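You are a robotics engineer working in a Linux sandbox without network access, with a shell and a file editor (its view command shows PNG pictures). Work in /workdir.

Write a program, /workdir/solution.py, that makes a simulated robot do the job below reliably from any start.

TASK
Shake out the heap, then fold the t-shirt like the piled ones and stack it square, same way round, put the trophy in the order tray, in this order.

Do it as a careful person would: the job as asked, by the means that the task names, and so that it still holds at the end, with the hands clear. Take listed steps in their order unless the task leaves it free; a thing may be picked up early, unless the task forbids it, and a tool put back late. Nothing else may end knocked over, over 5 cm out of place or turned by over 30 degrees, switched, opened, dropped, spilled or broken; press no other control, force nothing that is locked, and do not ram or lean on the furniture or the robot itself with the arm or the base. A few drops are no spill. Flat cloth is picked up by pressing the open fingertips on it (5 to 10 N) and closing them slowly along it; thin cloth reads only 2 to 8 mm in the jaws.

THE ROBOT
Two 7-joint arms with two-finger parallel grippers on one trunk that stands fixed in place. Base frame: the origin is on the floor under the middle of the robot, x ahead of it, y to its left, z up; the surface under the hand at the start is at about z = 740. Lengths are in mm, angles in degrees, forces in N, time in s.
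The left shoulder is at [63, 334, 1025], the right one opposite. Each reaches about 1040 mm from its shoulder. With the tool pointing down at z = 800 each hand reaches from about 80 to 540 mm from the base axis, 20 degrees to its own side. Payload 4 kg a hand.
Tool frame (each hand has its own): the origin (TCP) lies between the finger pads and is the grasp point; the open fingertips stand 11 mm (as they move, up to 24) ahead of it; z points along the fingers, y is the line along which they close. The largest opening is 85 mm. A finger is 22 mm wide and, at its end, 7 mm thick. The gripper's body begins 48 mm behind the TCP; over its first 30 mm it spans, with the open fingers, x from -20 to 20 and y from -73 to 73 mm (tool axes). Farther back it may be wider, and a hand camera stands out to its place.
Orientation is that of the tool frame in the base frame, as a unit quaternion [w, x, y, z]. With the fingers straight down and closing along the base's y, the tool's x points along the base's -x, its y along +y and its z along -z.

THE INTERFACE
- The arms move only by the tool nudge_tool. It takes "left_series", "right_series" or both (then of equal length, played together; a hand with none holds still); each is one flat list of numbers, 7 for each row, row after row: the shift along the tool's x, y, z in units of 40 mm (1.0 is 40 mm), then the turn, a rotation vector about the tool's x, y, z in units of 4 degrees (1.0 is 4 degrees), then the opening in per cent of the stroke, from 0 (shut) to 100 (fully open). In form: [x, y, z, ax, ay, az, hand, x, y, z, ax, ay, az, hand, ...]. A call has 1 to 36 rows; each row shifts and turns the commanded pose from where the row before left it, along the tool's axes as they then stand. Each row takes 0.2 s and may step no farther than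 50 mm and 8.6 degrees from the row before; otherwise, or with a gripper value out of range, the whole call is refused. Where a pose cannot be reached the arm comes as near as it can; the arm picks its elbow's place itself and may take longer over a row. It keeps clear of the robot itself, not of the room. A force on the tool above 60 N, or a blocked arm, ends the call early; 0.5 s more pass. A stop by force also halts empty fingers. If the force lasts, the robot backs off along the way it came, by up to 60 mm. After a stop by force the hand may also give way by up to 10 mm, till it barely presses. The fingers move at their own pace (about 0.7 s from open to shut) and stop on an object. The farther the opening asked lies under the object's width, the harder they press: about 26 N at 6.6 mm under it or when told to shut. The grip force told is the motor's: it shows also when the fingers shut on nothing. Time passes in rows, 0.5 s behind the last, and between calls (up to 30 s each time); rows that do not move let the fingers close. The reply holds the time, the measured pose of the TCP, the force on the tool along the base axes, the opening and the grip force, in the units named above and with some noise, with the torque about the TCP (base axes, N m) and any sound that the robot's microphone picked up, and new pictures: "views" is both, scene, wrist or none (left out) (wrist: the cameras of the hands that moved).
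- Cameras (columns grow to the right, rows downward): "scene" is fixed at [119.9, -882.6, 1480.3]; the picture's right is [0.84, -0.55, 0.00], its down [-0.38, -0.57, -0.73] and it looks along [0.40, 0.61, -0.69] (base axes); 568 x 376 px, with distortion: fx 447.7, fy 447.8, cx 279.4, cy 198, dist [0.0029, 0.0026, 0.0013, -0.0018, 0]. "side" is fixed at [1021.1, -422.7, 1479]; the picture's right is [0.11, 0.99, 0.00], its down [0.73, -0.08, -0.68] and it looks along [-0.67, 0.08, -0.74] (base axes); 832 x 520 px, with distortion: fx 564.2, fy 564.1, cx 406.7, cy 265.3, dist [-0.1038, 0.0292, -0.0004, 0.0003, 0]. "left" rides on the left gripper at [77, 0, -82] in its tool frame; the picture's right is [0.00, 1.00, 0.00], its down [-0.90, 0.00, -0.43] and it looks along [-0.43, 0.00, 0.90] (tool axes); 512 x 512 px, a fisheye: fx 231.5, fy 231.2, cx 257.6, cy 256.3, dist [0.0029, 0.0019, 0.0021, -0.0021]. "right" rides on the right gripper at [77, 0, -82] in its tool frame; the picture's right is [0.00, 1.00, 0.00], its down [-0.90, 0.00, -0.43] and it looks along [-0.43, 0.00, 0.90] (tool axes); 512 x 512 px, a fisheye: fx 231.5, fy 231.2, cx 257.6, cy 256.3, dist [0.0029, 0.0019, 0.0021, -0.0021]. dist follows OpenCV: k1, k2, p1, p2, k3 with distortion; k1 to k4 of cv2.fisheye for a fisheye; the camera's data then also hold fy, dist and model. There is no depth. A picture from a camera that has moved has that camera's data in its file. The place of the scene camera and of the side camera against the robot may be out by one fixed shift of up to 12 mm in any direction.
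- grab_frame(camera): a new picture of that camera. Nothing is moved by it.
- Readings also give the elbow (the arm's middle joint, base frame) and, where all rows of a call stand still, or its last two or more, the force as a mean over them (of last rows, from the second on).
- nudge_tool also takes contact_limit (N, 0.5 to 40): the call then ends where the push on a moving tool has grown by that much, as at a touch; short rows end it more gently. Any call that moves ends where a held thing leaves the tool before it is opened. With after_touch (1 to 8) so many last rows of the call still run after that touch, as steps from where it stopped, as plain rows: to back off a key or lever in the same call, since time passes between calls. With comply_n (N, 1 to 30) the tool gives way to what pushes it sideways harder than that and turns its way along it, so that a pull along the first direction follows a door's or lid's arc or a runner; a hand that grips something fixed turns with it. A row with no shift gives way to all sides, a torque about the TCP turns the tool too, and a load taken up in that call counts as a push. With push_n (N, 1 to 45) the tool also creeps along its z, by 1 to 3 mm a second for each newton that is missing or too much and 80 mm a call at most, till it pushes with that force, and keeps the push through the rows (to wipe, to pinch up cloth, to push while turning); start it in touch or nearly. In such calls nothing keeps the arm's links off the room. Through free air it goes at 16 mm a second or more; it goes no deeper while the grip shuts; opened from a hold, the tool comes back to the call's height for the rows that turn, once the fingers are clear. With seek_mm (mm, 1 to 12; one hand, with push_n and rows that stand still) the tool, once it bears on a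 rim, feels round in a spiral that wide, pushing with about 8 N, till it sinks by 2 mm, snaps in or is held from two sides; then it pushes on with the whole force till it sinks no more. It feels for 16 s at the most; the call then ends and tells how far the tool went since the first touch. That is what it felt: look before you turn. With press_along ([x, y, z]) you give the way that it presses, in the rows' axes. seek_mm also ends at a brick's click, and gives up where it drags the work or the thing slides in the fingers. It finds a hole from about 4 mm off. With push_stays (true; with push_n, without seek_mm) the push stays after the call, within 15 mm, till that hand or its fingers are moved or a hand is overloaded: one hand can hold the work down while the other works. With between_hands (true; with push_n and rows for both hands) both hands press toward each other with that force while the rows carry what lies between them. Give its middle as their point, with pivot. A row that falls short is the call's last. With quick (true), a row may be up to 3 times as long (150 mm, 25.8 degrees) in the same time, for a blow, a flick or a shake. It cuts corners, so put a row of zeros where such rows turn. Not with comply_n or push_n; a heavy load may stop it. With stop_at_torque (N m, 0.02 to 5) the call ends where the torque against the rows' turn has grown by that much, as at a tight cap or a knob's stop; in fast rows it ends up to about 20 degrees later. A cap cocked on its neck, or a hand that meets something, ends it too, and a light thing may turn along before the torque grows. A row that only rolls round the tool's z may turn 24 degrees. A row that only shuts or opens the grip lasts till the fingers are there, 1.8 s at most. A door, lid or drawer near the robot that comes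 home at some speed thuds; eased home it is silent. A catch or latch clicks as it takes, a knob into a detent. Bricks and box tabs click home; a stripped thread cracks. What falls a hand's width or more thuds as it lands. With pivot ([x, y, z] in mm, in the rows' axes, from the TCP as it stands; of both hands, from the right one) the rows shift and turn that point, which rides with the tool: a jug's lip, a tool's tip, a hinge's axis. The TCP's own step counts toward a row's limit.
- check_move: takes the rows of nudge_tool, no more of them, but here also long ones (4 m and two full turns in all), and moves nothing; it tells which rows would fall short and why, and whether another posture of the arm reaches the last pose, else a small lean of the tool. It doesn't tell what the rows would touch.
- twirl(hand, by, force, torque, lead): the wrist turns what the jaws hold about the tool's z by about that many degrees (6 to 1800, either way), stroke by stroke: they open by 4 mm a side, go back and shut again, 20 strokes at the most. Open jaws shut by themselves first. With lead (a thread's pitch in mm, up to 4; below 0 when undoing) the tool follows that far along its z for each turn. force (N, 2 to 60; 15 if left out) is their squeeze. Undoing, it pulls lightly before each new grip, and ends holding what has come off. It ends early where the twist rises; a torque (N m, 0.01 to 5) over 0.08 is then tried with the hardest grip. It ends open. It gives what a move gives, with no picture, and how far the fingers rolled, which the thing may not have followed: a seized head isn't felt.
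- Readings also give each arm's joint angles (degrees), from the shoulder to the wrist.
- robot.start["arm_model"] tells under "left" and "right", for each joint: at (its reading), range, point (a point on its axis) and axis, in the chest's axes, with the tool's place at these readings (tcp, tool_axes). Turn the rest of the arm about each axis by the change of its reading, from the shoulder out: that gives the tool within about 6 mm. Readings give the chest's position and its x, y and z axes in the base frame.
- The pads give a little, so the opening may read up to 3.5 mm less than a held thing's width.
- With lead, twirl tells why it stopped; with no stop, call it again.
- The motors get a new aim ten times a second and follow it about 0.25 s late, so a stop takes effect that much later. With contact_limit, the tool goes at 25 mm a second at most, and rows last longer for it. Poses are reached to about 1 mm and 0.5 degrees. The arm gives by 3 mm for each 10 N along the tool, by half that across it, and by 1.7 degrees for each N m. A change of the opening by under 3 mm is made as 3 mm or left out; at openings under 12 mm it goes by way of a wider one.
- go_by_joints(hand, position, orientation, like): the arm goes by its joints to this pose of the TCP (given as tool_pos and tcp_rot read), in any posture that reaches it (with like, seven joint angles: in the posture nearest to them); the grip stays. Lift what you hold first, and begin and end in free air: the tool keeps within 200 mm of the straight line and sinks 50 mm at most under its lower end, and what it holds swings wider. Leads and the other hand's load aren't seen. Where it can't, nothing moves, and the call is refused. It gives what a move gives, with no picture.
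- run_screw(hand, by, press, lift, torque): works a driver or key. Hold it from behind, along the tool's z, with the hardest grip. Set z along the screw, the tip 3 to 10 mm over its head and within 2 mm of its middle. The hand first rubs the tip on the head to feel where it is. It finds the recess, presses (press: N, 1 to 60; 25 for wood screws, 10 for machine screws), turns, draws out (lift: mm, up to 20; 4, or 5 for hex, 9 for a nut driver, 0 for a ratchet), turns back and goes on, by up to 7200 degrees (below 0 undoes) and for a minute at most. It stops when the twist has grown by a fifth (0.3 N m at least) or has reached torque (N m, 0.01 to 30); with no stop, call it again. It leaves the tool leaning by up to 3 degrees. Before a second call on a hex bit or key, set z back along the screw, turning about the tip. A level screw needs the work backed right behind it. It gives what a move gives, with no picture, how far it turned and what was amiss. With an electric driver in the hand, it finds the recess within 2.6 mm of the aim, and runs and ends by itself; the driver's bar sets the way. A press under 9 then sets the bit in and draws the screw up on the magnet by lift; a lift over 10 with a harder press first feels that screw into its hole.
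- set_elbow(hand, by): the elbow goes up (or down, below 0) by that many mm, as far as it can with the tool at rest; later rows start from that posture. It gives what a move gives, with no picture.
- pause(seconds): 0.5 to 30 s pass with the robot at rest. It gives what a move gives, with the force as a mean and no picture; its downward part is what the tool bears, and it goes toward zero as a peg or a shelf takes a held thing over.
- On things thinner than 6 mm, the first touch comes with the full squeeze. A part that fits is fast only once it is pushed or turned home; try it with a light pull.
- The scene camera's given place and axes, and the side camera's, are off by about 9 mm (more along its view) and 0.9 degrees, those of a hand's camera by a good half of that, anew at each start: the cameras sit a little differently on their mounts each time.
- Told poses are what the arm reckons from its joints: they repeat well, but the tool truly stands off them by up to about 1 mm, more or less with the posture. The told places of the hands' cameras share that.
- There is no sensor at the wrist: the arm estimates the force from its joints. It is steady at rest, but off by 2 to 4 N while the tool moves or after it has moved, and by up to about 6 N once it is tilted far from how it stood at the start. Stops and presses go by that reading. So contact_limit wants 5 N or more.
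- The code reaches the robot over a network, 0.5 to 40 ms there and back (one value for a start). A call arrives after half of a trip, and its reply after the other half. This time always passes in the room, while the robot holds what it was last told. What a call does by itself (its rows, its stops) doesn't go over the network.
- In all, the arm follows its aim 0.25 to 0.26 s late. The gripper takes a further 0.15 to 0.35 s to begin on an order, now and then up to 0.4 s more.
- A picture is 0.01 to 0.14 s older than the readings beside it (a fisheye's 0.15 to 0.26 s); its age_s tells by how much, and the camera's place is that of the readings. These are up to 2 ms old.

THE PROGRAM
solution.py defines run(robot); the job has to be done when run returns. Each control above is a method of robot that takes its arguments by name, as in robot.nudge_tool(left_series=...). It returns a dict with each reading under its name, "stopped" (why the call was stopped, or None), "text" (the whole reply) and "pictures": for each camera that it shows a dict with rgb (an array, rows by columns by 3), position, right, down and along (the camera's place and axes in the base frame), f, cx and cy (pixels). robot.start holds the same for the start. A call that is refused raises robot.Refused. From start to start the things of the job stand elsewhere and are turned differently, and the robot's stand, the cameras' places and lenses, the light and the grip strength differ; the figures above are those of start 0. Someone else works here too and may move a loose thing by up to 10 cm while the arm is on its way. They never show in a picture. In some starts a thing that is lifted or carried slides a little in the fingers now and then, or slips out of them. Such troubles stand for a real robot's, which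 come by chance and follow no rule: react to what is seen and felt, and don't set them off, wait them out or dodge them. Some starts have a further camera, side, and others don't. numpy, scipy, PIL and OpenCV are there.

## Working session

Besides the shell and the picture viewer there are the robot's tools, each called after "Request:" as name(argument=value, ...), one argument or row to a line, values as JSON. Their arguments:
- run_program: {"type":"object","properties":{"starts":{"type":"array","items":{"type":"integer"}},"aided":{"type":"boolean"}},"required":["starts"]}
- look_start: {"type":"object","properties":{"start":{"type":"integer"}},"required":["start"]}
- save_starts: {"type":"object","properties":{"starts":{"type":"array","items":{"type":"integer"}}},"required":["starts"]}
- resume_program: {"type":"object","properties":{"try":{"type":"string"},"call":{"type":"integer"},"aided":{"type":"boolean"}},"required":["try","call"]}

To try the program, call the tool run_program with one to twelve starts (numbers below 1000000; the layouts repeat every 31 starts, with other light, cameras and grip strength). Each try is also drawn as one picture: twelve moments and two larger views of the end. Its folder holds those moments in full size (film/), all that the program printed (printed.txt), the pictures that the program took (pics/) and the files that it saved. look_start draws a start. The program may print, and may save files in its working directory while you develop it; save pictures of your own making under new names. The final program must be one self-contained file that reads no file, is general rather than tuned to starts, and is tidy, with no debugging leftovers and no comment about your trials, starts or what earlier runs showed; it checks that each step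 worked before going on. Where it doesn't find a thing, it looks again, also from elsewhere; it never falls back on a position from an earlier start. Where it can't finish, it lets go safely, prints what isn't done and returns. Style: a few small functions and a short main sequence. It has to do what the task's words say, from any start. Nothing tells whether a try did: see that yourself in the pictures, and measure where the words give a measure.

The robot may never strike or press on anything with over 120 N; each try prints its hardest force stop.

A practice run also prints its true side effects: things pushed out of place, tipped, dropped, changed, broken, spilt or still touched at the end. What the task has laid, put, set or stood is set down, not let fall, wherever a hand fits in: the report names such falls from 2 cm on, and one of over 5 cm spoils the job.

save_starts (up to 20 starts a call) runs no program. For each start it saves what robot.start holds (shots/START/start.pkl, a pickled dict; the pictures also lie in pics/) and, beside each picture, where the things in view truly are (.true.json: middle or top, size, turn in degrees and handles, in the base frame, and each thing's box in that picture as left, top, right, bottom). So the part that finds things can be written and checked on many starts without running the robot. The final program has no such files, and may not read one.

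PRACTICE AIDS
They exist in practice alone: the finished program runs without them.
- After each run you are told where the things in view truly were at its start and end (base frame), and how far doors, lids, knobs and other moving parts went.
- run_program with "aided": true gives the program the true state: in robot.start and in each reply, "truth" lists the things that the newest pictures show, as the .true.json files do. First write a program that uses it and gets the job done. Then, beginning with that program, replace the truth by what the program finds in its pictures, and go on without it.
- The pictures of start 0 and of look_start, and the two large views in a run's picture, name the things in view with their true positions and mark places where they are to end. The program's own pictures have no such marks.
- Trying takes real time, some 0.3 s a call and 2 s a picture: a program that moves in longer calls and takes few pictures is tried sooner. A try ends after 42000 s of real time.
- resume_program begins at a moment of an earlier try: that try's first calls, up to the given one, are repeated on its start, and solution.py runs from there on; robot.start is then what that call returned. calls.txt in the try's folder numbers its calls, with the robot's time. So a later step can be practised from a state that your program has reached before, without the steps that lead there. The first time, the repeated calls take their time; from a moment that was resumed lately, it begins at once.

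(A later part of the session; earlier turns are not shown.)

```bash
cd /workdir && cat src/c_see.py src/d_shirt.py
```

```text
# ---------------------------------------------------------------- seeing

def project(camera, points):
    """Pixels of a fisheye camera for points in space (far outside the picture where it sees none)."""
    x, y, z = ((points - camera['position']) @ camera[axis] for axis in ('right', 'down', 'along'))
    off_axis = np.hypot(x, y) + 1e-9
    angle = np.arctan2(off_axis, z)
    bent = angle * np.polyval([*camera['dist'][3::-1], 1.0], angle ** 2)
    scale = np.where(angle < 1.08, bent, 9.0) / off_axis
    return camera['cx'] + camera['f'] * x * scale, camera['cy'] + camera['fy'] * y * scale


Blob = namedtuple('Blob', 'mask outline centre area')


def blobs(mask, least):
    """The patches of a map that cover at least that area, holes filled, the largest first."""
    mask = cv2.morphologyEx(mask.astype(np.uint8), cv2.MORPH_OPEN, np.ones((3, 3), np.uint8))
    found = []
    for contour in cv2.findContours(mask, cv2.RETR_EXTERNAL, cv2.CHAIN_APPROX_NONE)[0]:
        if cv2.contourArea(contour) * CELL ** 2 >= least:
            filled = cv2.drawContours(np.zeros_like(mask), [contour], -1, 1, -1) > 0
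            found.append(Blob(filled, MAP_FROM + CELL * contour[:, 0, ::-1],
                              MAP_FROM + CELL * np.argwhere(filled).mean(0), filled.sum() * CELL ** 2))
    return sorted(found, key=lambda blob: -blob.area)


def cells(blob):
    return MAP_FROM + CELL * np.argwhere(blob.mask)


def closed(mask):
    return cv2.morphologyEx(mask.astype(np.uint8), cv2.MORPH_CLOSE, np.ones((5, 5), np.uint8)) > 0


def first(candidates, name):
    for candidate in candidates:
        return candidate
    raise Trouble(f'the {name} was not found')


class Map:
    """A picture laid flat on a level plane and sorted by colour, with the table's grey as white."""

    def __init__(self, camera, height):
        self.camera, self.height = camera, height
        self.xy = np.stack(np.meshgrid(*(np.arange(a, b, CELL) for a, b in zip(MAP_FROM, MAP_TO)), indexing='ij'), -1)
        columns, rows = project(camera, np.dstack([self.xy, np.full(self.xy.shape[:2], TABLE + height)]))
        rgb = cv2.remap(cv2.GaussianBlur(camera['rgb'].astype(np.float32), (0, 0), 0.8),
                        columns.astype(np.float32), rows.astype(np.float32), cv2.INTER_LINEAR) + 1.0
        self.grey = rgb.mean(-1)
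        self.rim = cv2.dilate(np.pad(self.grey[1:-1, 1:-1] <= 1.0, 1, constant_values=True).astype(np.uint8),
                              np.ones((7, 7), np.uint8)) > 0
        near = norm(self.xy - camera['position'][:2]) < 350
        rgb /= np.median(rgb[near & (rgb.min(-1) > np.maximum(50, 0.75 * rgb.max(-1)))], axis=0)
        red, yellow = np.moveaxis(-np.diff(rgb) / rgb.max(-1, keepdims=True), -1, 0) * (rgb.max(-1) > 0.33)
        warmth = red + yellow
        hue = red / np.maximum(warmth, 0.05)
        self.warm = warmth > 0.55 * np.median(np.append(warmth[near & (warmth > 0.22)], 0.4)).clip(0.25, 0.55)
        self.red = self.warm & (hue > 0.62)
        self.gold = (warmth > 0.6) & (hue > 0.25)
        self.blue = warmth < -0.2
        self.coloured = closed(self.warm | self.blue)

    def nearest_first(self, patches):
        return sorted(patches, key=lambda patch: norm(patch.centre - self.camera['position'][:2]))

    def hidden_by(self, box, height, margin):
        """The cells that a box of that height covers in this picture."""
        eye, corners = self.camera['position'], box.corners(margin)
        stretch = (eye[2] - TABLE - self.height) / (eye[2] - TABLE - height)
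        cells = (np.vstack([corners, eye[:2] + (corners - eye[:2]) * stretch]) - MAP_FROM) / CELL
        hull = cv2.convexHull(cells[:, ::-1].round().astype(np.int32))
        return cv2.fillConvexPoly(np.zeros(self.grey.shape, np.uint8), hull, 1) > 0


def roundness(blob):
    return blob.area / (np.pi * norm(blob.outline - blob.centre).max() ** 2)


def square_up(outline, angle):
    """The box round an outline, turned from the rough angle to follow its straight edges."""
    step = np.roll(outline, -15, 0) - np.roll(outline, 15, 0)
    for spread in (20.0, 8.0, 5.0):
        off = wrap(bearing(step.T) - angle, 90.0)
        angle += off[np.abs(off) < spread].mean() if (np.abs(off) < spread).any() else 0.0
    return Box.around(outline, angle)


def find_edge(view):
    """The x of the table's near edge: the last step in brightness that runs right across the picture."""
    strip = np.log(view.grey[:, np.abs(view.xy[0, :, 1] - view.camera['position'][1]) < 300])
    steps, x = np.abs(np.median(strip[8:] - strip[:-8], axis=1)), view.xy[4:-4, 0, 0]
    return x[(steps > 0.055) & (x < 420)].max(initial=MAP_FROM[0]) - 4 * CELL


def find_pile(view):
    """The top shirt of the pile, known by its print (a red disc over a blue band), as a box that points to its collar."""
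    bands = blobs(view.blue, 2000)
    discs = view.nearest_first(disc for disc in blobs(view.red, 1300) if disc.area < 4500 and roundness(disc) > 0.55)
    disc, band = first(((d, b) for d in discs for b in bands if 30 < norm(d.centre - b.centre) < 85), 'pile')
    angle = bearing(disc.centre - band.centre)
    angle += wrap(bearing(np.linalg.eigh(np.cov(cells(band).T))[1][:, 0]) - angle, 180.0)
    return Box(disc.centre + DISC_TO_MIDDLE * unit(angle), angle, FOLDED_LENGTH, FOLDED_WIDTH)


def find_tray(view):
    tray = first((b for b in blobs(view.blue, 12000) if b.area < 35000), 'tray')
    return Box.around(tray.outline, cv2.minAreaRect(tray.outline.astype(np.float32))[2])


def find_trophy(view):
    """The gold cup: a small patch of its own."""
    patches = [patch for patch in blobs(closed(view.warm), 500) if patch.area < 6000 and not view.rim[patch.mask].any()]
    cups = [cup for cup in blobs(view.gold, 500) if any(patch.mask[cup.mask].any() for patch in patches)]
    return first(view.nearest_first(cups), 'trophy')


Shirt = namedtuple('Shirt', Blob._fields + ('printed',))


def find_shirt(view, others):
    """The loose shirt: the nearest patch of its colour, wholly in view, that no other thing (box, height) covers."""
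    cloth = view.coloured & ~np.any([view.hidden_by(box, height, 5) for box, height in others], 0)
    patches = [b for b in blobs(cloth, 16000)
               if b.area < 175000 and view.warm[b.mask].mean() > 0.6 and not view.rim[b.mask].any()]
    shirt = first(view.nearest_first(patches), 'shirt')
    return Shirt(*shirt, view.blue[shirt.mask].sum() * CELL ** 2)


def corner(outline, angle):
    return outline[np.argmax(outline @ unit(angle))]


def between(left, right):
    """An edge with these corners, as a box without length that points outward."""
    return Box((left + right) / 2, bearing(left - right) - 90, 0.0, norm(left - right))


def hem_by_shape(shirt):
    """The hem of a shirt that lies roughly in the shape of a T; or None."""
    points = cells(shirt)

    def overlap(angle):
        along, across = Box(shirt.centre, angle, 0.0, 0.0).local(points).T
        shoulders = -228 + 0.42 * np.maximum(np.abs(across) - 50, 0)
        within = (along > shoulders) & (along < 200) & (np.abs(across) < np.where(along < -40, 225, 160))
        return within.mean() / (1 + 146000 / shirt.area - within.mean())

    angle = max(range(-180, 180, 4), key=overlap)
    hem = between(corner(shirt.outline, angle + 40), corner(shirt.outline, angle - 40))
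    return hem if overlap(angle) > 0.78 and hem.width > 240 else None


def find_hem(shirt):
    """A straight end with two square corners, else the end that the shirt's shape points to; or None."""
    points, best = cells(shirt), (0.88, None)
    for angle in range(-180, 180, 2):
        depth = points @ unit(angle)
        band = points[depth > depth.max() - 70]
        width = np.ptp(band @ unit(angle + 90))
        filled = len(band) * CELL ** 2 / (70 * width)
        if 300 < width < 360 and filled > best[0]:
            best = filled, angle
    if best[1] is None:
        return hem_by_shape(shirt)
    points = points[points @ unit(best[1]) > (points @ unit(best[1])).max() - 70]
    return between(corner(points, best[1] + 45), corner(points, best[1] - 45))


def shows_collar(shirt, hem):
    """Is the shirt at its full length, or nearly so and with the narrow neck at its far end?"""
    along, across = hem.local(cells(shirt)).T
    return along.min() < -415 or along.min() < -402 and np.ptp(across[along < along.min() + 14]) < 170


def body_width(shirt, hem):
    along = hem.local(cells(shirt))[:, 0]
    return ((along > -220) & (along < -40)).sum() * CELL ** 2 / 180


def lies_flat(shirt, hem, lane):
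    """Is the shirt spread out in the lane at its full length, face down and with both sleeves out?"""
    along, across = hem.local(cells(shirt)).T
    body = (along > -370) & (np.abs(across) < hem.width / 2 - 10)
    return (abs(hem.angle) < 10 and norm(hem.at(-220) - lane) < 60 and shirt.printed < 500 and shows_collar(shirt, hem)
            and body.sum() * CELL ** 2 > 0.97 * 370 * (hem.width - 20) and body_width(shirt, hem) > 308
            and min(across.max(), -across.min()) > hem.width / 2 + 15)


def next_tips(shirt, laid):
    """The two corners farthest apart; if the shirt was just laid down by these, a third one and one of them."""
    hull = cv2.convexHull(shirt.outline.astype(np.float32))[:, 0].astype(float)
    apart = norm(hull[:, None] - hull)
    tips = hull[list(np.unravel_index(apart.argmax(), apart.shape))]
    if laid is None or norm(tips[:, None] - laid).min(1).max() > 65:
        return tips
    third = hull[np.abs((hull - tips[0]) @ unit(bearing(tips[1] - tips[0]) + 90)).argmax()]
    nearer, farther = tips[norm(tips - third).argsort()]
    return [third, nearer if norm(nearer - third) > 260 else farther]


def inside(shirt, tip, depth):
    """A spot that far into the cloth from a corner of it."""
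    points = cells(shirt)
    return tip + depth * unit(bearing(points[norm(points - tip) < 45].mean(0) - tip))


def find_crease(shirt, side, width):
    """The line, from the collar's end on, along which a side folds in; it nears the middle toward the hem."""
    unfolded = shirt.outline[side * (shirt.outline[:, 1] - shirt.centre[1]) > 0]
    body = Box.around(shirt.outline, square_up(unfolded, 0.0).angle)
    along, out = body.local(cells(shirt)).T * [[1], [side]]
    middle = side * (np.percentile(out[along > body.length / 2 - 220], 99) + 2 - width / 2)
    tips = body.local(np.array([corner(shirt.outline, body.angle + way) for way in (168, 192)]))[:, 1]
    shear = np.clip(tips.mean() - middle, -22, 22) if 85 < np.ptp(tips) < 125 else 0.0
    return Box(body.at(-body.length / 2, middle + shear + side * (FOLDED_WIDTH / 2 - 2)),
               body.angle - np.degrees(shear / body.length) - side * CREASE_TAPER, body.length, 0.0)


def beyond(camera, crease, side, start, end):
    """How far the cloth still lies outside a stretch of the crease."""
    view = Map(camera, 10.0)
    along, out = crease.local(view.xy[view.warm]).T * [[1], [side]]
    rim = out[(along > start) & (along < end) & (out > -30) & (out < 45)]
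    return np.clip(np.percentile(rim, 95), -5, 25) if len(rim) else 0.0


def shoulder(camera, pile, side):
    """How far to that side of the pile's middle the shoulder of a shirt laid on it reaches."""
    view = Map(camera, PILE_HEIGHT + 18)
    along, out = pile.local(view.xy[view.warm]).T * [[1], [side]]
    rim = out[(along > 65) & (along < 125) & (out > 40) & (out < 160)]
    return np.percentile(rim, 99) if len(rim) > 50 else np.nan


def along_middle(shirt):
    """The box round a folded shirt, turned to follow the line midway between its sides."""
    points = cells(shirt)
    box = Box.around(points, 0.0)
    for _ in range(2):
        trunk = box.local(points)[np.abs(box.local(points)[:, 0]) < box.length / 2 - 35]
        box = Box.around(points, box.angle + np.degrees(np.polyfit(*trunk.T, 1)[0]))
    return box


def far_end(shirt, box):
    """The far edge of a folded shirt, as far out as both its corners reach, as a box without length."""
    along, across = box.local(cells(shirt)).T
    low, high = np.percentile(across[along > box.length / 2 - 40], (0, 100))
    reach = min(along[np.abs(across - place) < 9].max() for place in (low + 21, high - 21))
    return Box(box.at(reach, (low + high) / 2), box.angle, 0.0, high - low)
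```

```bash
cd /workdir && cat src/e_steps.py
```

```text
# ---------------------------------------------------------------- finding the things

def search(arms, hand, finder, height, places, z=330.0):
    """Find a thing from the first of the places that shows it, then look at it from straight above.

    With no hand named, the nearer one looks while the other keeps out of the way.
    """
    failure = Trouble('a thing did not keep its place')
    for place in places:
        try:
            for _ in range(4):
                nearer, other = HANDS if place[1] > 0 else HANDS[::-1]
                if not hand:
                    arms.jump(other, PARK[other])
                thing = finder(Map(arms.look(hand or nearer, np.asarray(place, float), z), height))
                if norm(thing.centre - place) < 45:
                    return thing
                place = thing.centre
        except Trouble as trouble:
            failure = trouble
    raise failure


def calibrate(arms, hand, finder, height, place):
    """Seen from three places and two opposite sides, a thing that lies still tells how the hand's camera sits."""
    for _ in range(3):
        views = [Map(arms.look(hand, place + [ahead, 0], yaw=yaw), height) for ahead, yaw in ((75, 270), (0, 90), (-75, 270))]
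        far, turned, place = (finder(view).centre for view in views)
        eye = views[2].camera['position']
        creep = (far - place) / (views[0].camera['position'][0] - eye[0])
        shift = np.append((turned - (far + place) / 2) / 2, (eye[2] - TABLE - height) * creep[0] / (1 - creep[0]))
        if abs(creep[0]) < 0.09 and abs(creep[1]) < 0.04 and norm(shift[:2]) < 22:
            arms.camera_shift[hand] += arms.pose(hand)[1].T @ shift
            return


class Table:
    """Where the things are, and the lane between them in which the shirt is folded."""

    def __init__(self, arms):
        self.arms = arms
        arms.jump('right', PARK['right'])
        calibrate(arms, 'left', find_pile, PILE_HEIGHT, self.see_pile().centre)
        self.see_pile(self.pile.centre)
        arms.jump('left', PARK['left'])
        calibrate(arms, 'right', find_tray, TRAY_HEIGHT - 2, self.see_tray().centre)
        self.see_tray(self.tray.centre)
        self.see_trophy()
        self.collar_x = max(330.0, find_edge(Map(arms.look('right', np.array([480.0, -100.0])), 0.0)) + 14)
        self.choose_lane()

    def see_pile(self, *places):
        self.pile = search(self.arms, 'left', find_pile, PILE_HEIGHT, [*places, *LEFT_VIEWS])
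        return self.pile

    def see_tray(self, *places):
        self.tray = search(self.arms, 'right', find_tray, TRAY_HEIGHT - 2, [*places, *RIGHT_VIEWS])
        return self.tray

    def see_trophy(self, *places):
        self.trophy = search(self.arms, 'right', find_trophy, TROPHY_HEIGHT - 2, [*places, *RIGHT_VIEWS])
        return self.trophy

    def things(self):
        """The pile's board, the pile, the tray and the trophy, each as a box with its height."""
        board = Box(self.pile.at(7, -3), self.pile.angle, FOLDED_LENGTH + 58, FOLDED_WIDTH + 36)
        return [(board, 8.0), (self.pile, PILE_HEIGHT + 10), (self.tray, TRAY_HEIGHT),
                (Box(self.trophy.centre, 0.0, 56.0, 56.0), TROPHY_HEIGHT)]

    def choose_lane(self):
        def rim(box, _):
            corners = box.corners()
            points = np.linspace(corners, np.roll(corners, 1, 0), 20).reshape(-1, 2)
            return points[:, 1], np.where(np.abs(points[:, 0] - self.collar_x - 135) < 70, 215.0, 168.0)

        left = np.subtract(*rim(*self.things()[0])).min()
        right = max(np.add(*rim(*thing)).max() for thing in self.things()[2:])
        room = min(25.0, (left - right) / 2)
        self.lane = np.array([self.collar_x + 222, np.clip(-90.0, right + room, left - room)])
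        self.left_end = min(left + 160, self.lane[1] + 150)

    def see_shirt(self, height=6.0):
        return search(self.arms, None, lambda view: find_shirt(view, self.things()), height,
                      [self.lane, (680, 330), (680, -100), (620, 500)], z=320.0)


# ---------------------------------------------------------------- shaking out

def shake(arms):
    jerks = [{hand: arms.goal[hand] + [0, 0, rise, 0, 0, 0, 0] for hand in HANDS} for rise in (45, 45, -22, -22, 0)]
    arms.carry(*jerks, pace=140.0)


def lay_across(arms, table, span, path):
    """Lay the hanging shirt down across the lane; the path gives y, from the lane's left edge, and z."""
    arms.carry(*(abreast(np.array([table.lane[0] - 35, table.left_end + y]), z, span, -90, vee=10) for y, z in path))


def fetch(arms, table, end):
    """The left hand pulls a corner of the heap round the far side of the pile, toward the right hand."""
    way = unit(bearing([table.pile.corners(18)[:, 0].max() + 60 - end[0], -260.0]))
    arms.pinch({'left': aim(end, 6, 180, (0, 0))}, 40, hover=125.0)
    arms.carry({'left': aim(end + 30 * way, 70)}, {'left': aim(end + 220 * way, 70)}, {'left': aim(end + 270 * way, 12)})


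def spread(arms, table, shirt, tips, depth):
    """Lift the shirt by two of its tips, stretch it between the hands, shake it and lay it down; tell where they lie."""
    left, right = (inside(shirt, tip, depth) for tip in tips)
    if (left - right) @ unit(70) < 0:
        left, right = right, left
    if norm(right - SHOULDER['right'][:2]) > 850:
        return fetch(arms, table, right)
    angle, span = bearing(left - right) - 90, norm(left - right)
    spots, middle = {'left': left, 'right': right}, table.lane - [70, 0]
    turns = {hand: easier_yaw(hand, spots[hand], level_yaw(hand, spots[hand], angle + 125), -90 - angle) - angle
             for hand in HANDS}
    arms.pinch({hand: aim(spots[hand], 6, angle + turns[hand], (0, 0)) for hand in HANDS}, 40, hover=125.0)
    arms.carry({hand: aim(z=120) for hand in HANDS},
               abreast((left + right + middle) / 3, 450, span, angle, turns, vee=10),
               *(abreast(middle, 450, span, a, turns, vee=10) for a in np.linspace(angle, -90, 4)))
    arms.carry(abreast(middle, 450, max(span, 400), -90, vee=10), contact_limit=6.0)
    span = norm((arms.goal['left'] - arms.goal['right'])[:2]) - (30 if arms.reply['stopped'] else 5)
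    arms.carry(abreast(middle, 400, span, -90, vee=10))
    shake(arms)
    lay_across(arms, table, span, ((130, 400), (105, 345), (-20, 235), (-105, 130), (-195, 45), (-270, 14)))
    return np.array([arms.goal[hand][:2] for hand in HANDS])


def hang_by_hem(arms, table, hem, face_up):
    """Lift the shirt by its hem, shake it, and lay it face down along the lane if the hands can turn so."""
    angle = wrap(hem.angle + 180 * face_up)
    along_lane = abs(angle) < 115
    angle, final = (angle, 0.0) if along_lane else (wrap(angle + 180), -90.0)
    span = hem.width - 40
    spots = abreast(hem.at(-12), 6, span, angle)
    turns = {hand: easier_yaw(hand, spots[hand], angle + 90, final - angle) - angle for hand in HANDS}
    arms.pinch(abreast(hem.at(-12), 6, span, angle, turns), 40)
    arms.carry(abreast(hem.at(-50), 130, span, 0.75 * angle + 0.25 * final, turns, vee=15),
               abreast(table.lane - [50, 0], 440, span, 0.3 * angle + 0.7 * final, turns, vee=10),
               abreast(table.lane - [50, 0], 460, span, final, turns))
    shake(arms)
    if along_lane:
        arms.carry(*(abreast(np.array([table.collar_x + x, table.lane[1]]), z, span, 0.0)
                     for x, z in ((22, 430), (37, 380), (172, 200), (312, 70), (412, 12))))
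    else:
        lay_across(arms, table, span, ((-280, 450), (-280, 300), (-210, 130), (-100, 45), (-20, 14)))
    return along_lane


def shake_out(arms, table):
    """Work the shirt until it lies flat and face down in the lane, its collar toward the robot."""
    hung, laid, failures = 0, None, 0
    for _ in range(MOST_SHAKES):
        try:
            shirt = table.see_shirt()
        except Trouble:
            draw_off_pile(arms, table)
            shirt = table.see_shirt()
        hem = find_hem(shirt)
        if hem and lies_flat(shirt, hem, table.lane):
            return body_width(shirt, hem)
        try:
            depth = 24 + arms.deeper(11)
            if not hem or failures > 1:
                hung, laid = 0, spread(arms, table, shirt, next_tips(shirt, laid), depth)
            elif hung >= (2 if shows_collar(shirt, hem) else 1) and shirt.printed < 500:
                sleeves = [corner(shirt.outline, hem.angle + way) for way in (100, -100)]
                hung, laid = 0, spread(arms, table, shirt, sleeves, depth)
            else:
                hung, laid = hung + hang_by_hem(arms, table, hem, shirt.printed > 3000), None
            failures = 0
        except Trouble:
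            hung, laid, failures = 0, None, failures + 1
            put_down(arms, table)
        arms.withdraw()
    raise Trouble('the shirt did not come to lie flat')


def draw_off_pile(arms, table):
    """Take back a shirt that lies badly on the pile."""
    arms.pinch({'left': aim(table.pile.at(-70), PILE_HEIGHT + 30, 180, (0, 0))}, 60, hover=60.0)
    arms.carry({'left': aim(z=450)})
    put_down(arms, table)
    arms.withdraw()
    table.see_pile(table.pile.centre)


def put_down(arms, table):
    """Lay a shirt that is still held along the lane, with one hand."""
    hand, other = HANDS if 'left' in arms.holding() else HANDS[::-1]
    if hand in arms.holding() and arms.goal[hand][2] > TABLE + 40:
        arms.grip([other], 50)
        arms.move({other: PARK[other]}, slack=80.0)
        arms.move(*({hand: aim(table.lane + [x, 0], z, lean=(0, 0))}
                    for x, z in ((170, 450), (150, 380), (0, 180), (-170, 12))), slack=80.0)


# ---------------------------------------------------------------- folding

def fold_side(arms, table, side, width):
    """Fold the left (1) or right (-1) side in, one hand at the sleeve and one at the hem."""
    near, far = HANDS[::-1] if side > 0 else HANDS
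    shirt = table.see_shirt()
    crease = find_crease(shirt, side, width)
    along, out = crease.local(cells(shirt)).T * [[1], [side]]
    inward, spots, arcs = -side * unit(crease.angle + 90), {}, {}
    for hand, place, depth, give in ((near, 108, 15, 14), (far, crease.length - 28, 11, 5)):
        edge = np.argmax(out - 0.6 * np.abs(along - place + arms.deeper(8)))
        reach = out[edge] - depth - arms.deeper(5)
        start, radius = crease.at(along[edge], side * reach), reach - give
        lean = (33, side * np.clip(0.09 * side * start[1] - 9, 12, 40)) if hand == near else (0, 0)
        spots[hand] = aim(start, 6, 180 + bearing(lean), lean)
        arcs[hand] = [aim(start + radius * (1 - np.cos(t)) * inward, 10 + 4 * t + 0.7 * radius * np.sin(t))
                      for t in np.linspace(0, np.pi, 7)[1:]]
    arms.pinch(spots, 33)
    arms.carry(*({hand: arcs[hand][k] for hand in HANDS} for k in range(6)), pace=30.0)
    for _ in range(3):
        excess = {near: beyond(arms.picture(near), crease, side, 20, 200),
                  far: beyond(arms.picture(far), crease, side, crease.length - 90, crease.length)}
        arms.carry({hand: aim(arms.goal[hand][:2] + 2 * excess[hand] * inward) for hand in HANDS}, pace=15.0)
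        if max(excess.values()) < 6:
            break
    arms.move({hand: aim(z=17) for hand in HANDS})
    arms.withdraw(30)


def see_folded(table, lengths, height):
    """The folded shirt's box and its far end, if its length lies between those two and it is square."""
    shirt = table.see_shirt(height)
    box = along_middle(shirt)
    if not (lengths[0] < box.length < lengths[1] and abs(box.width - FOLDED_WIDTH) < 24
            and shirt.area > 0.75 * box.length * box.width):
        raise Trouble('the fold is not square')
    return box, far_end(shirt, box)


def fold_across(arms, table):
    """Lay the hem on the collar."""
    strip, hem = see_folded(table, (395, 475), 16.0)
    crease = FOLDED_LENGTH + 8 - strip.length / 2
    start, span = hem.at(-17 - arms.deeper(5)), max(hem.width - 38 - arms.deeper(10), 96)
    radius = strip.local(start)[0] - crease

    def over(place, z):
        return abreast(place, z, span, strip.angle, CAMERAS_OUT, vee=12)

    arms.pinch(over(start, 12), 46, push=8.0)
    arms.carry(*(over(strip.at(crease + radius * np.cos(t)), 8 + 150 * np.sin(t) + 25 * t / np.pi)
                 for t in np.radians([20, 45, 70, 95, 120, 145, 165, 178])), pace=35.0)
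    arms.withdraw(30)


def stack(arms, table):
    """Lift the folded shirt by its fold and lay it from the pile's far edge on, so that it turns face up.

    If its shoulders come to lie to one side, lift it again and lay it turned against that.
    """
    bed = pile = table.see_pile(table.pile.centre)
    fold = see_folded(table, (FOLDED_LENGTH - 40, FOLDED_LENGTH + 25), 18.0)[1]
    span, edge, top = max(fold.width - 46 - arms.deeper(8), 105), FOLDED_LENGTH / 2, PILE_HEIGHT

    def over(box, along, z, **rest):
        return abreast(box.at(along), z, span, box.angle, CAMERAS_OUT, vee=12, **rest)

    arms.pinch(over(fold, -3 - arms.deeper(4), 22, tilt=-15), 58, push=9.0, scoop=-14 * unit(fold.angle))
    arms.carry(over(fold, -60, 110), over(fold, -130, top + 250), pace=35.0)
    for last in (False, False, True):
        arms.carry(over(bed, edge + 45, top + 250), pace=35.0)
        arms.carry(*(over(bed, edge - back, top + z)
                     for back, z in ((-42, 176), (10, 174), (53, 143), (106, 92), (155, 51), (193, 26))), pace=25.0)
        aside = np.mean([SIDE[hand] * shoulder(arms.picture(hand), pile, SIDE[hand]) for hand in HANDS])
        if last or not abs(aside) > 7:
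            break
        arms.carry(over(bed, -40, top + 110), over(bed, 40, top + 210), pace=30.0)
        bed = bed._replace(centre=bed.at(0, -0.45 * aside), angle=bed.angle - np.degrees(aside / 175))
    arms.move(over(bed, 11 - edge, top + 26, grip=60), over(bed, -14 - edge, top + 34), pace=5.0)
    arms.withdraw(60)


def check_stack(arms, table):
    """The new top shirt has to show its print where the old one did, and no cloth may stand out from the pile."""
    arms.park()
    camera, pile = arms.look('left', table.pile.centre), table.pile
    top, view = find_pile(Map(camera, PILE_HEIGHT + 30)), Map(camera, PILE_HEIGHT + 4)
    outline = pile.local(first(view.nearest_first(blobs(view.coloured, 20000)), 'pile').outline)
    overhang = np.abs(outline).max(0) - np.array([pile.length, pile.width]) / 2
    chest = pile.local(top.at(40)) - [53, 0]
    if abs(wrap(top.angle - pile.angle)) > 8 or (np.abs(chest) > 23).any() or (overhang > (26, 22)).any():
        raise Trouble('the shirt does not lie square on the pile')


def fold_and_stack(arms, table):
    width = shake_out(arms, table)
    for step, *details in ((fold_side, -1, width), (fold_side, 1, width), (fold_across,), (stack,)):
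        persist(4, Missed, step, arms, table, *details)
    check_stack(arms, table)


# ---------------------------------------------------------------- the trophy

def take_trophy(arms, table):
    """Grip the trophy by its cup, after a last look from just above it."""
    arms.move({'right': aim(table.trophy.centre, TROPHY_HEIGHT + 20, 180, (0, 0), 100)})
    if norm(find_trophy(Map(arms.picture('right'), TROPHY_HEIGHT - 2)).centre - table.trophy.centre) > 13:
        raise Missed('the trophy was moved')
    arms.move({'right': aim(z=TROPHY_HEIGHT - 35)}, contact_limit=8.0)
    arms.grip(['right'], 43.0)
    arms.carry({'right': aim(z=TROPHY_HEIGHT + 11)})


def near_tray(arms, table):
    """Bring the trophy just short of the tray, and tell where the tray's middle is now."""
    for _ in range(4):
        arms.carry({'right': aim(table.tray.centre - [80, 0])})
        expected, table.tray = table.tray, find_tray(Map(arms.picture('right'), TRAY_HEIGHT - 2))
        if norm(table.tray.centre - expected.centre) < 15:
            return table.tray.centre
    raise Trouble('the tray did not keep its place')


def set_down(arms, place):
    if arms.holding():
        arms.move({'right': aim(place)})
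        arms.move({'right': aim(z=TROPHY_HEIGHT - 45)}, contact_limit=6.0)
    arms.withdraw(100)


def place_trophy(arms, table):
    arms.park()
    likely = [table.trophy.centre]
    for _ in range(6):
        trophy, tray = table.see_trophy(*likely), table.see_tray(table.tray.centre)
        if (np.abs(tray.local(trophy.centre)) < np.array([tray.length, tray.width]) / 2 - 25).all():
            return
        try:
            take_trophy(arms, table)
            set_down(arms, near_tray(arms, table))
        except Trouble as trouble:
            print('Trying again:', trouble)
            set_down(arms, trophy.centre)
        likely = [table.tray.centre, trophy.centre]
    raise Trouble('the trophy is not in the tray')


# ---------------------------------------------------------------- the job

def persist(tries, kind, step, arms, table, *details):
    """Do a step; after trouble of that kind, lay down what is held and do it anew."""
    for left in reversed(range(tries)):
        try:
            return step(arms, table, *details)
        except kind as trouble:
            put_down(arms, table)
            arms.withdraw()
            if not left:
                raise
            print('Trying again:', trouble)


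def run(robot):
    arms, to_do = Arms(robot), ['fold and stack the t-shirt', 'put the trophy in the order tray']
    try:
        table = Table(arms)
        persist(MOST_ROUNDS, Trouble, fold_and_stack, arms, table)
        to_do.pop(0)
        place_trophy(arms, table)
    except Trouble as trouble:
        with suppress(Trouble):
            arms.withdraw(100)
        print(f'Not done: {"; ".join(to_do)} ({trouble})')
```

Request:
run_program(
  starts=[87,88,89,90,91,96,97,98,99,101,102,114],
  aided=true,
)

```text
start 87: the program ran to its end; ended at 904 s after 358 calls; force stops 0; side effects: none; picture: runs/037_start87/film.png
truly, at the start (base frame, mm): printed yellow t-shirt middle [507.0, -149.0, 772.0], its own corners (two of the hem, then the upper outer ends) [[586.0, -145.0, 741.0], [514.0, -154.0, 741.0], [458.0, -51.0, 741.0], [562.0, -226.0, 741.0]], the middle of its top edge [423.0, -127.0, 745.0], 20% lying open; trophy middle [356.0, -535.0, 785.0], turned -177.0 degrees; order tray top [576.0, -482.0, 744.0], turned -90.0 degrees; folded yellow t-shirt middle [469.0, 256.0, 777.0], turned -100.0 degrees; folded yellow t-shirt middle [477.0, 242.0, 756.0], turned -103.0 degrees; order tray middle [576.0, -482.0, 755.0], turned -90.0 degrees; shirt board middle [475.0, 252.0, 743.0], turned -102.0 degrees
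truly, at the end (base frame, mm): printed yellow t-shirt middle [540.0, -114.0, 749.0], its own corners (two of the hem, then the upper outer ends) [[757.0, -122.0, 759.0], [761.0, -89.0, 747.0], [438.0, -159.0, 760.0], [456.0, -88.0, 761.0]], the middle of its top edge [342.0, -123.0, 742.0], 44% lying open; trophy middle [356.0, -535.0, 785.0], turned -177.0 degrees; order tray top [576.0, -482.0, 744.0], turned -90.0 degrees; folded yellow t-shirt middle [469.0, 256.0, 777.0], turned -100.0 degrees; folded yellow t-shirt middle [477.0, 242.0, 756.0], turned -103.0 degrees; order tray middle [576.0, -482.0, 755.0], turned -90.0 degrees; shirt board middle [475.0, 252.0, 743.0], turned -102.0 degrees
Trying again: the shirt does not lie square on the pile
Not done: fold and stack the t-shirt; put the trophy in the order tray (the fold is not square)

start 88: the program ran to its end; ended at 1105 s after 449 calls; force stops 0; side effects: none; picture: runs/037_start88/film.png
truly, at the start (base frame, mm): printed yellow t-shirt middle [513.0, -131.0, 772.0], its own corners (two of the hem, then the upper outer ends) [[434.0, -135.0, 741.0], [506.0, -126.0, 741.0], [562.0, -229.0, 741.0], [458.0, -54.0, 741.0]], the middle of its top edge [597.0, -153.0, 745.0], 21% lying open; trophy middle [394.0, -521.0, 785.0], turned 13.0 degrees; order tray top [571.0, -464.0, 744.0], turned -104.0 degrees; order tray middle [571.0, -464.0, 755.0], turned -104.0 degrees; folded yellow t-shirt middle [467.0, 272.0, 777.0], turned -77.0 degrees; folded yellow t-shirt middle [480.0, 273.0, 756.0], turned -80.0 degrees; shirt board middle [474.0, 270.0, 743.0], turned -78.0 degrees
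truly, at the end (base frame, mm): printed yellow t-shirt middle [450.0, 263.0, 802.0], its own corners (two of the hem, then the upper outer ends) [[547.0, 300.0, 798.0], [547.0, 259.0, 808.0], [495.0, 215.0, 805.0], [441.0, 311.0, 796.0]], the middle of its top edge [561.0, 274.0, 799.0], 25% lying open; trophy middle [567.0, -465.0, 789.0], turned 13.0 degrees; order tray top [571.0, -464.0, 744.0], turned -104.0 degrees; folded yellow t-shirt middle [466.0, 272.0, 777.0], turned -77.0 degrees; folded yellow t-shirt middle [480.0, 273.0, 756.0], turned -80.0 degrees; order tray middle [571.0, -464.0, 755.0], turned -104.0 degrees; shirt board middle [474.0, 270.0, 743.0], turned -78.0 degrees
Trying again: the shirt does not lie square on the pile

start 89: the program ran to its end; ended at 493 s after 201 calls; force stops 0; side effects: none; picture: runs/037_start89/film.png
truly, at the start (base frame, mm): printed yellow t-shirt middle [513.0, -81.0, 772.0], its own corners (two of the hem, then the upper outer ends) [[434.0, -85.0, 741.0], [506.0, -76.0, 741.0], [562.0, -179.0, 741.0], [458.0, -4.0, 741.0]], the middle of its top edge [597.0, -103.0, 745.0], 21% lying open; trophy middle [365.0, -468.0, 785.0], turned 145.0 degrees; order tray top [552.0, -419.0, 744.0], turned -81.0 degrees; order tray middle [552.0, -419.0, 755.0], turned -81.0 degrees; folded yellow t-shirt middle [493.0, 353.0, 777.0], turned -87.0 degrees
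truly, at the end (base frame, mm): printed yellow t-shirt middle [489.0, 340.0, 802.0], its own corners (two of the hem, then the upper outer ends) [[602.0, 375.0, 791.0], [550.0, 308.0, 805.0], [521.0, 256.0, 806.0], [535.0, 339.0, 801.0]], the middle of its top edge [602.0, 333.0, 789.0], 26% lying open; trophy middle [365.0, -468.0, 785.0], turned 145.0 degrees; order tray top [552.0, -419.0, 744.0], turned -81.0 degrees; folded yellow t-shirt middle [493.0, 353.0, 777.0], turned -87.0 degrees; folded yellow t-shirt middle [505.0, 347.0, 756.0], turned -90.0 degrees; order tray middle [552.0, -419.0, 755.0], turned -81.0 degrees; shirt board middle [500.0, 350.0, 743.0], turned -89.0 degrees
Trying again: the shirt does not lie square on the pile
Not done: fold and stack the t-shirt; put the trophy in the order tray (a pinch caught no cloth)

start 90: the program ran to its end; ended at 762 s after 277 calls; force stops 0; side effects: none; picture: runs/037_start90/film.png
truly, at the start (base frame, mm): printed yellow t-shirt middle [513.0, -81.0, 772.0], its own corners (two of the hem, then the upper outer ends) [[434.0, -85.0, 741.0], [506.0, -76.0, 741.0], [562.0, -179.0, 741.0], [458.0, -4.0, 741.0]], the middle of its top edge [597.0, -103.0, 745.0], 21% lying open; trophy middle [454.0, -440.0, 785.0], turned -33.0 degrees; order tray top [630.0, -412.0, 744.0], turned -124.0 degrees; folded yellow t-shirt middle [433.0, 203.0, 777.0], turned -87.0 degrees; folded yellow t-shirt middle [445.0, 197.0, 756.0], turned -90.0 degrees; shirt board middle [440.0, 200.0, 743.0], turned -89.0 degrees; order tray middle [630.0, -412.0, 755.0], turned -124.0 degrees
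truly, at the end (base frame, mm): printed yellow t-shirt middle [623.0, -173.0, 755.0], its own corners (two of the hem, then the upper outer ends) [[371.0, -128.0, 742.0], [571.0, -117.0, 744.0], [719.0, -276.0, 748.0], [671.0, -147.0, 741.0]], the middle of its top edge [752.0, -122.0, 742.0], 39% lying open; trophy middle [454.0, -440.0, 785.0], turned -33.0 degrees; order tray top [630.0, -412.0, 744.0], turned -124.0 degrees; folded yellow t-shirt middle [433.0, 203.0, 777.0], turned -87.0 degrees; folded yellow t-shirt middle [445.0, 197.0, 756.0], turned -90.0 degrees; order tray middle [630.0, -412.0, 755.0], turned -124.0 degrees; shirt board middle [440.0, 200.0, 743.0], turned -89.0 degrees
Trying again: a hand was empty
Not done: fold and stack the t-shirt; put the trophy in the order tray (the shirt did not come to lie flat)

start 91: the program ran to its end; ended at 483 s after 215 calls; force stops 0; side effects: none; picture: runs/037_start91/film.png
truly, at the start (base frame, mm): printed yellow t-shirt middle [507.0, -99.0, 772.0], its own corners (two of the hem, then the upper outer ends) [[586.0, -95.0, 741.0], [514.0, -104.0, 741.0], [458.0, -1.0, 741.0], [562.0, -176.0, 741.0]], the middle of its top edge [423.0, -77.0, 745.0], 20% lying open; trophy middle [337.0, -498.0, 785.0], turned 25.0 degrees; order tray top [617.0, -442.0, 744.0], turned -85.0 degrees; order tray middle [617.0, -442.0, 755.0], turned -85.0 degrees
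truly, at the end (base frame, mm): printed yellow t-shirt middle [509.0, 295.0, 801.0], its own corners (two of the hem, then the upper outer ends) [[610.0, 304.0, 795.0], [605.0, 247.0, 794.0], [514.0, 267.0, 805.0], [540.0, 351.0, 802.0]], the middle of its top edge [622.0, 292.0, 789.0], 26% lying open; trophy middle [613.0, -441.0, 789.0], turned 26.0 degrees; order tray top [617.0, -442.0, 744.0], turned -85.0 degrees; folded yellow t-shirt middle [526.0, 299.0, 777.0], turned -89.0 degrees; folded yellow t-shirt middle [537.0, 292.0, 756.0], turned -92.0 degrees; shirt board middle [533.0, 296.0, 743.0], turned -90.0 degrees; order tray middle [617.0, -442.0, 755.0], turned -85.0 degrees

start 96: the program ran to its end; ended at 971 s after 391 calls; force stops 0; side effects: none; picture: runs/037_start96/film.png
truly, at the start (base frame, mm): printed yellow t-shirt middle [507.0, -99.0, 772.0], its own corners (two of the hem, then the upper outer ends) [[586.0, -95.0, 741.0], [514.0, -104.0, 741.0], [458.0, -1.0, 741.0], [562.0, -176.0, 741.0]], the middle of its top edge [423.0, -77.0, 745.0], 20% lying open; trophy middle [354.0, -457.0, 785.0], turned -16.0 degrees; order tray top [592.0, -491.0, 744.0], turned -104.0 degrees; order tray middle [592.0, -491.0, 755.0], turned -104.0 degrees; folded yellow t-shirt middle [511.0, 204.0, 777.0], turned -81.0 degrees; folded yellow t-shirt middle [525.0, 204.0, 756.0], turned -84.0 degrees; shirt board middle [519.0, 202.0, 743.0], turned -82.0 degrees
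truly, at the end (base frame, mm): printed yellow t-shirt middle [513.0, 199.0, 803.0], its own corners (two of the hem, then the upper outer ends) [[590.0, 245.0, 795.0], [587.0, 198.0, 793.0], [561.0, 152.0, 812.0], [564.0, 220.0, 801.0]], the middle of its top edge [632.0, 189.0, 786.0], 27% lying open; trophy middle [593.0, -491.0, 789.0], turned -17.0 degrees; order tray top [592.0, -491.0, 744.0], turned -104.0 degrees; folded yellow t-shirt middle [511.0, 204.0, 777.0], turned -81.0 degrees; folded yellow t-shirt middle [525.0, 204.0, 756.0], turned -84.0 degrees; shirt board middle [519.0, 202.0, 743.0], turned -82.0 degrees; order tray middle [592.0, -491.0, 755.0], turned -104.0 degrees
Trying again: the fold is not square

start 97: the program ran to its end; ended at 467 s after 195 calls; force stops 0; side effects: none; picture: runs/037_start97/film.png
truly, at the start (base frame, mm): printed yellow t-shirt middle [513.0, -81.0, 772.0], its own corners (two of the hem, then the upper outer ends) [[434.0, -85.0, 741.0], [506.0, -76.0, 741.0], [562.0, -179.0, 741.0], [458.0, -4.0, 741.0]], the middle of its top edge [597.0, -103.0, 745.0], 21% lying open; trophy middle [334.0, -435.0, 785.0], turned 117.0 degrees; order tray top [561.0, -417.0, 744.0], turned -55.0 degrees; folded yellow t-shirt middle [530.0, 307.0, 777.0], turned -115.0 degrees
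truly, at the end (base frame, mm): printed yellow t-shirt middle [524.0, 315.0, 804.0], its own corners (two of the hem, then the upper outer ends) [[624.0, 308.0, 789.0], [563.0, 290.0, 796.0], [538.0, 232.0, 793.0], [579.0, 293.0, 789.0]], the middle of its top edge [642.0, 259.0, 786.0], 29% lying open; trophy middle [560.0, -419.0, 789.0], turned 118.0 degrees; order tray top [561.0, -417.0, 744.0], turned -55.0 degrees; folded yellow t-shirt middle [530.0, 307.0, 777.0], turned -115.0 degrees; folded yellow t-shirt middle [534.0, 301.0, 756.0], turned -118.0 degrees; order tray middle [561.0, -417.0, 755.0], turned -55.0 degrees; shirt board middle [535.0, 301.0, 743.0], turned -117.0 degrees

start 98: the program ran to its end; ended at 526 s after 219 calls; force stops 0; side effects: none; picture: runs/037_start98/film.png
truly, at the start (base frame, mm): printed yellow t-shirt middle [463.0, -131.0, 772.0], its own corners (two of the hem, then the upper outer ends) [[384.0, -135.0, 741.0], [456.0, -126.0, 741.0], [512.0, -229.0, 741.0], [408.0, -54.0, 741.0]], the middle of its top edge [547.0, -153.0, 745.0], 21% lying open; trophy middle [386.0, -457.0, 785.0], turned 131.0 degrees; order tray top [550.0, -462.0, 744.0], turned -90.0 degrees; folded yellow t-shirt middle [408.0, 283.0, 777.0], turned -103.0 degrees; order tray middle [550.0, -462.0, 755.0], turned -90.0 degrees; folded yellow t-shirt middle [415.0, 271.0, 756.0], turned -105.0 degrees; shirt board middle [413.0, 278.0, 743.0], turned -104.0 degrees
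truly, at the end (base frame, mm): printed yellow t-shirt middle [397.0, 280.0, 801.0], its own corners (two of the hem, then the upper outer ends) [[521.0, 304.0, 798.0], [482.0, 221.0, 796.0], [408.0, 212.0, 798.0], [423.0, 281.0, 804.0]], the middle of its top edge [502.0, 246.0, 792.0], 27% lying open; trophy middle [542.0, -462.0, 789.0], turned 131.0 degrees; order tray top [550.0, -462.0, 744.0], turned -90.0 degrees; folded yellow t-shirt middle [407.0, 283.0, 777.0], turned -103.0 degrees; folded yellow t-shirt middle [415.0, 271.0, 756.0], turned -105.0 degrees; order tray middle [550.0, -462.0, 755.0], turned -90.0 degrees; shirt board middle [413.0, 278.0, 743.0], turned -104.0 degrees
Trying again: a pinch caught no cloth

start 99: the program ran to its end; ended at 483 s after 207 calls; force stops 0; side effects: none; picture: runs/037_start99/film.png
truly, at the start (base frame, mm): printed yellow t-shirt middle [513.0, -181.0, 772.0], its own corners (two of the hem, then the upper outer ends) [[434.0, -185.0, 741.0], [506.0, -176.0, 741.0], [562.0, -279.0, 741.0], [458.0, -104.0, 741.0]], the middle of its top edge [597.0, -203.0, 745.0], 21% lying open; trophy middle [370.0, -516.0, 785.0], turned -170.0 degrees; order tray top [585.0, -537.0, 744.0], turned -66.0 degrees; folded yellow t-shirt middle [479.0, 150.0, 777.0], turned -79.0 degrees; folded yellow t-shirt middle [493.0, 151.0, 756.0], turned -81.0 degrees; shirt board middle [486.0, 148.0, 743.0], turned -80.0 degrees
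truly, at the end (base frame, mm): printed yellow t-shirt middle [468.0, 137.0, 801.0], its own corners (two of the hem, then the upper outer ends) [[558.0, 172.0, 803.0], [555.0, 112.0, 790.0], [502.0, 72.0, 810.0], [490.0, 119.0, 800.0]], the middle of its top edge [589.0, 159.0, 790.0], 27% lying open; trophy middle [586.0, -538.0, 789.0], turned -170.0 degrees; order tray top [585.0, -537.0, 744.0], turned -66.0 degrees; folded yellow t-shirt middle [479.0, 150.0, 777.0], turned -79.0 degrees; folded yellow t-shirt middle [492.0, 151.0, 756.0], turned -81.0 degrees; shirt board middle [486.0, 148.0, 743.0], turned -80.0 degrees; order tray middle [585.0, -537.0, 755.0], turned -66.0 degrees

start 101: the program ran to its end; ended at 446 s after 198 calls; force stops 0; side effects: none; picture: runs/037_start101/film.png
truly, at the start (base frame, mm): printed yellow t-shirt middle [507.0, -199.0, 772.0], its own corners (two of the hem, then the upper outer ends) [[586.0, -195.0, 741.0], [514.0, -204.0, 741.0], [458.0, -101.0, 741.0], [562.0, -276.0, 741.0]], the middle of its top edge [423.0, -177.0, 745.0], 20% lying open; trophy middle [444.0, -542.0, 785.0], turned 33.0 degrees; order tray top [611.0, -518.0, 744.0], turned -66.0 degrees; folded yellow t-shirt middle [449.0, 201.0, 777.0], turned -102.0 degrees; order tray middle [611.0, -518.0, 755.0], turned -66.0 degrees; folded yellow t-shirt middle [456.0, 188.0, 756.0], turned -105.0 degrees; shirt board middle [455.0, 196.0, 743.0], turned -103.0 degrees
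truly, at the end (base frame, mm): printed yellow t-shirt middle [446.0, 201.0, 802.0], its own corners (two of the hem, then the upper outer ends) [[544.0, 210.0, 799.0], [533.0, 173.0, 795.0], [453.0, 138.0, 802.0], [464.0, 216.0, 806.0]], the middle of its top edge [555.0, 170.0, 789.0], 26% lying open; trophy middle [610.0, -518.0, 789.0], turned 33.0 degrees; order tray top [611.0, -518.0, 744.0], turned -66.0 degrees; folded yellow t-shirt middle [449.0, 201.0, 777.0], turned -102.0 degrees; folded yellow t-shirt middle [456.0, 188.0, 756.0], turned -105.0 degrees; shirt board middle [454.0, 196.0, 743.0], turned -103.0 degrees; order tray middle [611.0, -518.0, 755.0], turned -66.0 degrees

start 102: the program ran to its end; ended at 460 s after 195 calls; force stops 0; side effects: none; picture: runs/037_start102/film.png
truly, at the start (base frame, mm): printed yellow t-shirt middle [513.0, -81.0, 772.0], its own corners (two of the hem, then the upper outer ends) [[434.0, -85.0, 741.0], [506.0, -76.0, 741.0], [562.0, -179.0, 741.0], [458.0, -4.0, 741.0]], the middle of its top edge [597.0, -103.0, 745.0], 21% lying open; trophy middle [407.0, -467.0, 785.0], turned -116.0 degrees; order tray top [598.0, -396.0, 744.0], turned -65.0 degrees; order tray middle [598.0, -396.0, 755.0], turned -65.0 degrees
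truly, at the end (base frame, mm): printed yellow t-shirt middle [498.0, 299.0, 803.0], its own corners (two of the hem, then the upper outer ends) [[626.0, 327.0, 793.0], [582.0, 234.0, 796.0], [484.0, 238.0, 802.0], [498.0, 280.0, 803.0]], the middle of its top edge [607.0, 266.0, 793.0], 27% lying open; trophy middle [589.0, -398.0, 789.0], turned -116.0 degrees; order tray top [598.0, -396.0, 744.0], turned -65.0 degrees; folded yellow t-shirt middle [503.0, 302.0, 777.0], turned -108.0 degrees; folded yellow t-shirt middle [509.0, 292.0, 756.0], turned -111.0 degrees; shirt board middle [508.0, 296.0, 743.0], turned -109.0 degrees; order tray middle [598.0, -396.0, 755.0], turned -65.0 degrees

start 114: the program ran to its end; ended at 472 s after 197 calls; force stops 0; side effects: none; picture: runs/037_start114/film.png
truly, at the start (base frame, mm): printed yellow t-shirt middle [463.0, -131.0, 772.0], its own corners (two of the hem, then the upper outer ends) [[384.0, -135.0, 741.0], [456.0, -126.0, 741.0], [512.0, -229.0, 741.0], [408.0, -54.0, 741.0]], the middle of its top edge [547.0, -153.0, 745.0], 21% lying open; trophy middle [400.0, -490.0, 785.0], turned 30.0 degrees; order tray top [573.0, -462.0, 744.0], turned -90.0 degrees; folded yellow t-shirt middle [460.0, 147.0, 777.0], turned -97.0 degrees; folded yellow t-shirt middle [469.0, 131.0, 756.0], turned -100.0 degrees; shirt board middle [467.0, 142.0, 743.0], turned -99.0 degrees; order tray middle [573.0, -462.0, 755.0], turned -90.0 degrees
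truly, at the end (base frame, mm): printed yellow t-shirt middle [470.0, 141.0, 800.0], its own corners (two of the hem, then the upper outer ends) [[574.0, 239.0, 753.0], [558.0, 71.0, 797.0], [478.0, 59.0, 805.0], [542.0, 176.0, 798.0]], the middle of its top edge [567.0, 76.0, 792.0], 30% lying open; trophy middle [400.0, -490.0, 785.0], turned 30.0 degrees; order tray top [573.0, -462.0, 744.0], turned -90.0 degrees; folded yellow t-shirt middle [460.0, 147.0, 777.0], turned -97.0 degrees; folded yellow t-shirt middle [469.0, 131.0, 756.0], turned -100.0 degrees; order tray middle [573.0, -462.0, 755.0], turned -90.0 degrees; shirt board middle [467.0, 142.0, 743.0], turned -99.0 degrees
Trying again: the shirt does not lie square on the pile
Not done: fold and stack the t-shirt; put the trophy in the order tray (a pinch caught no cloth)
```

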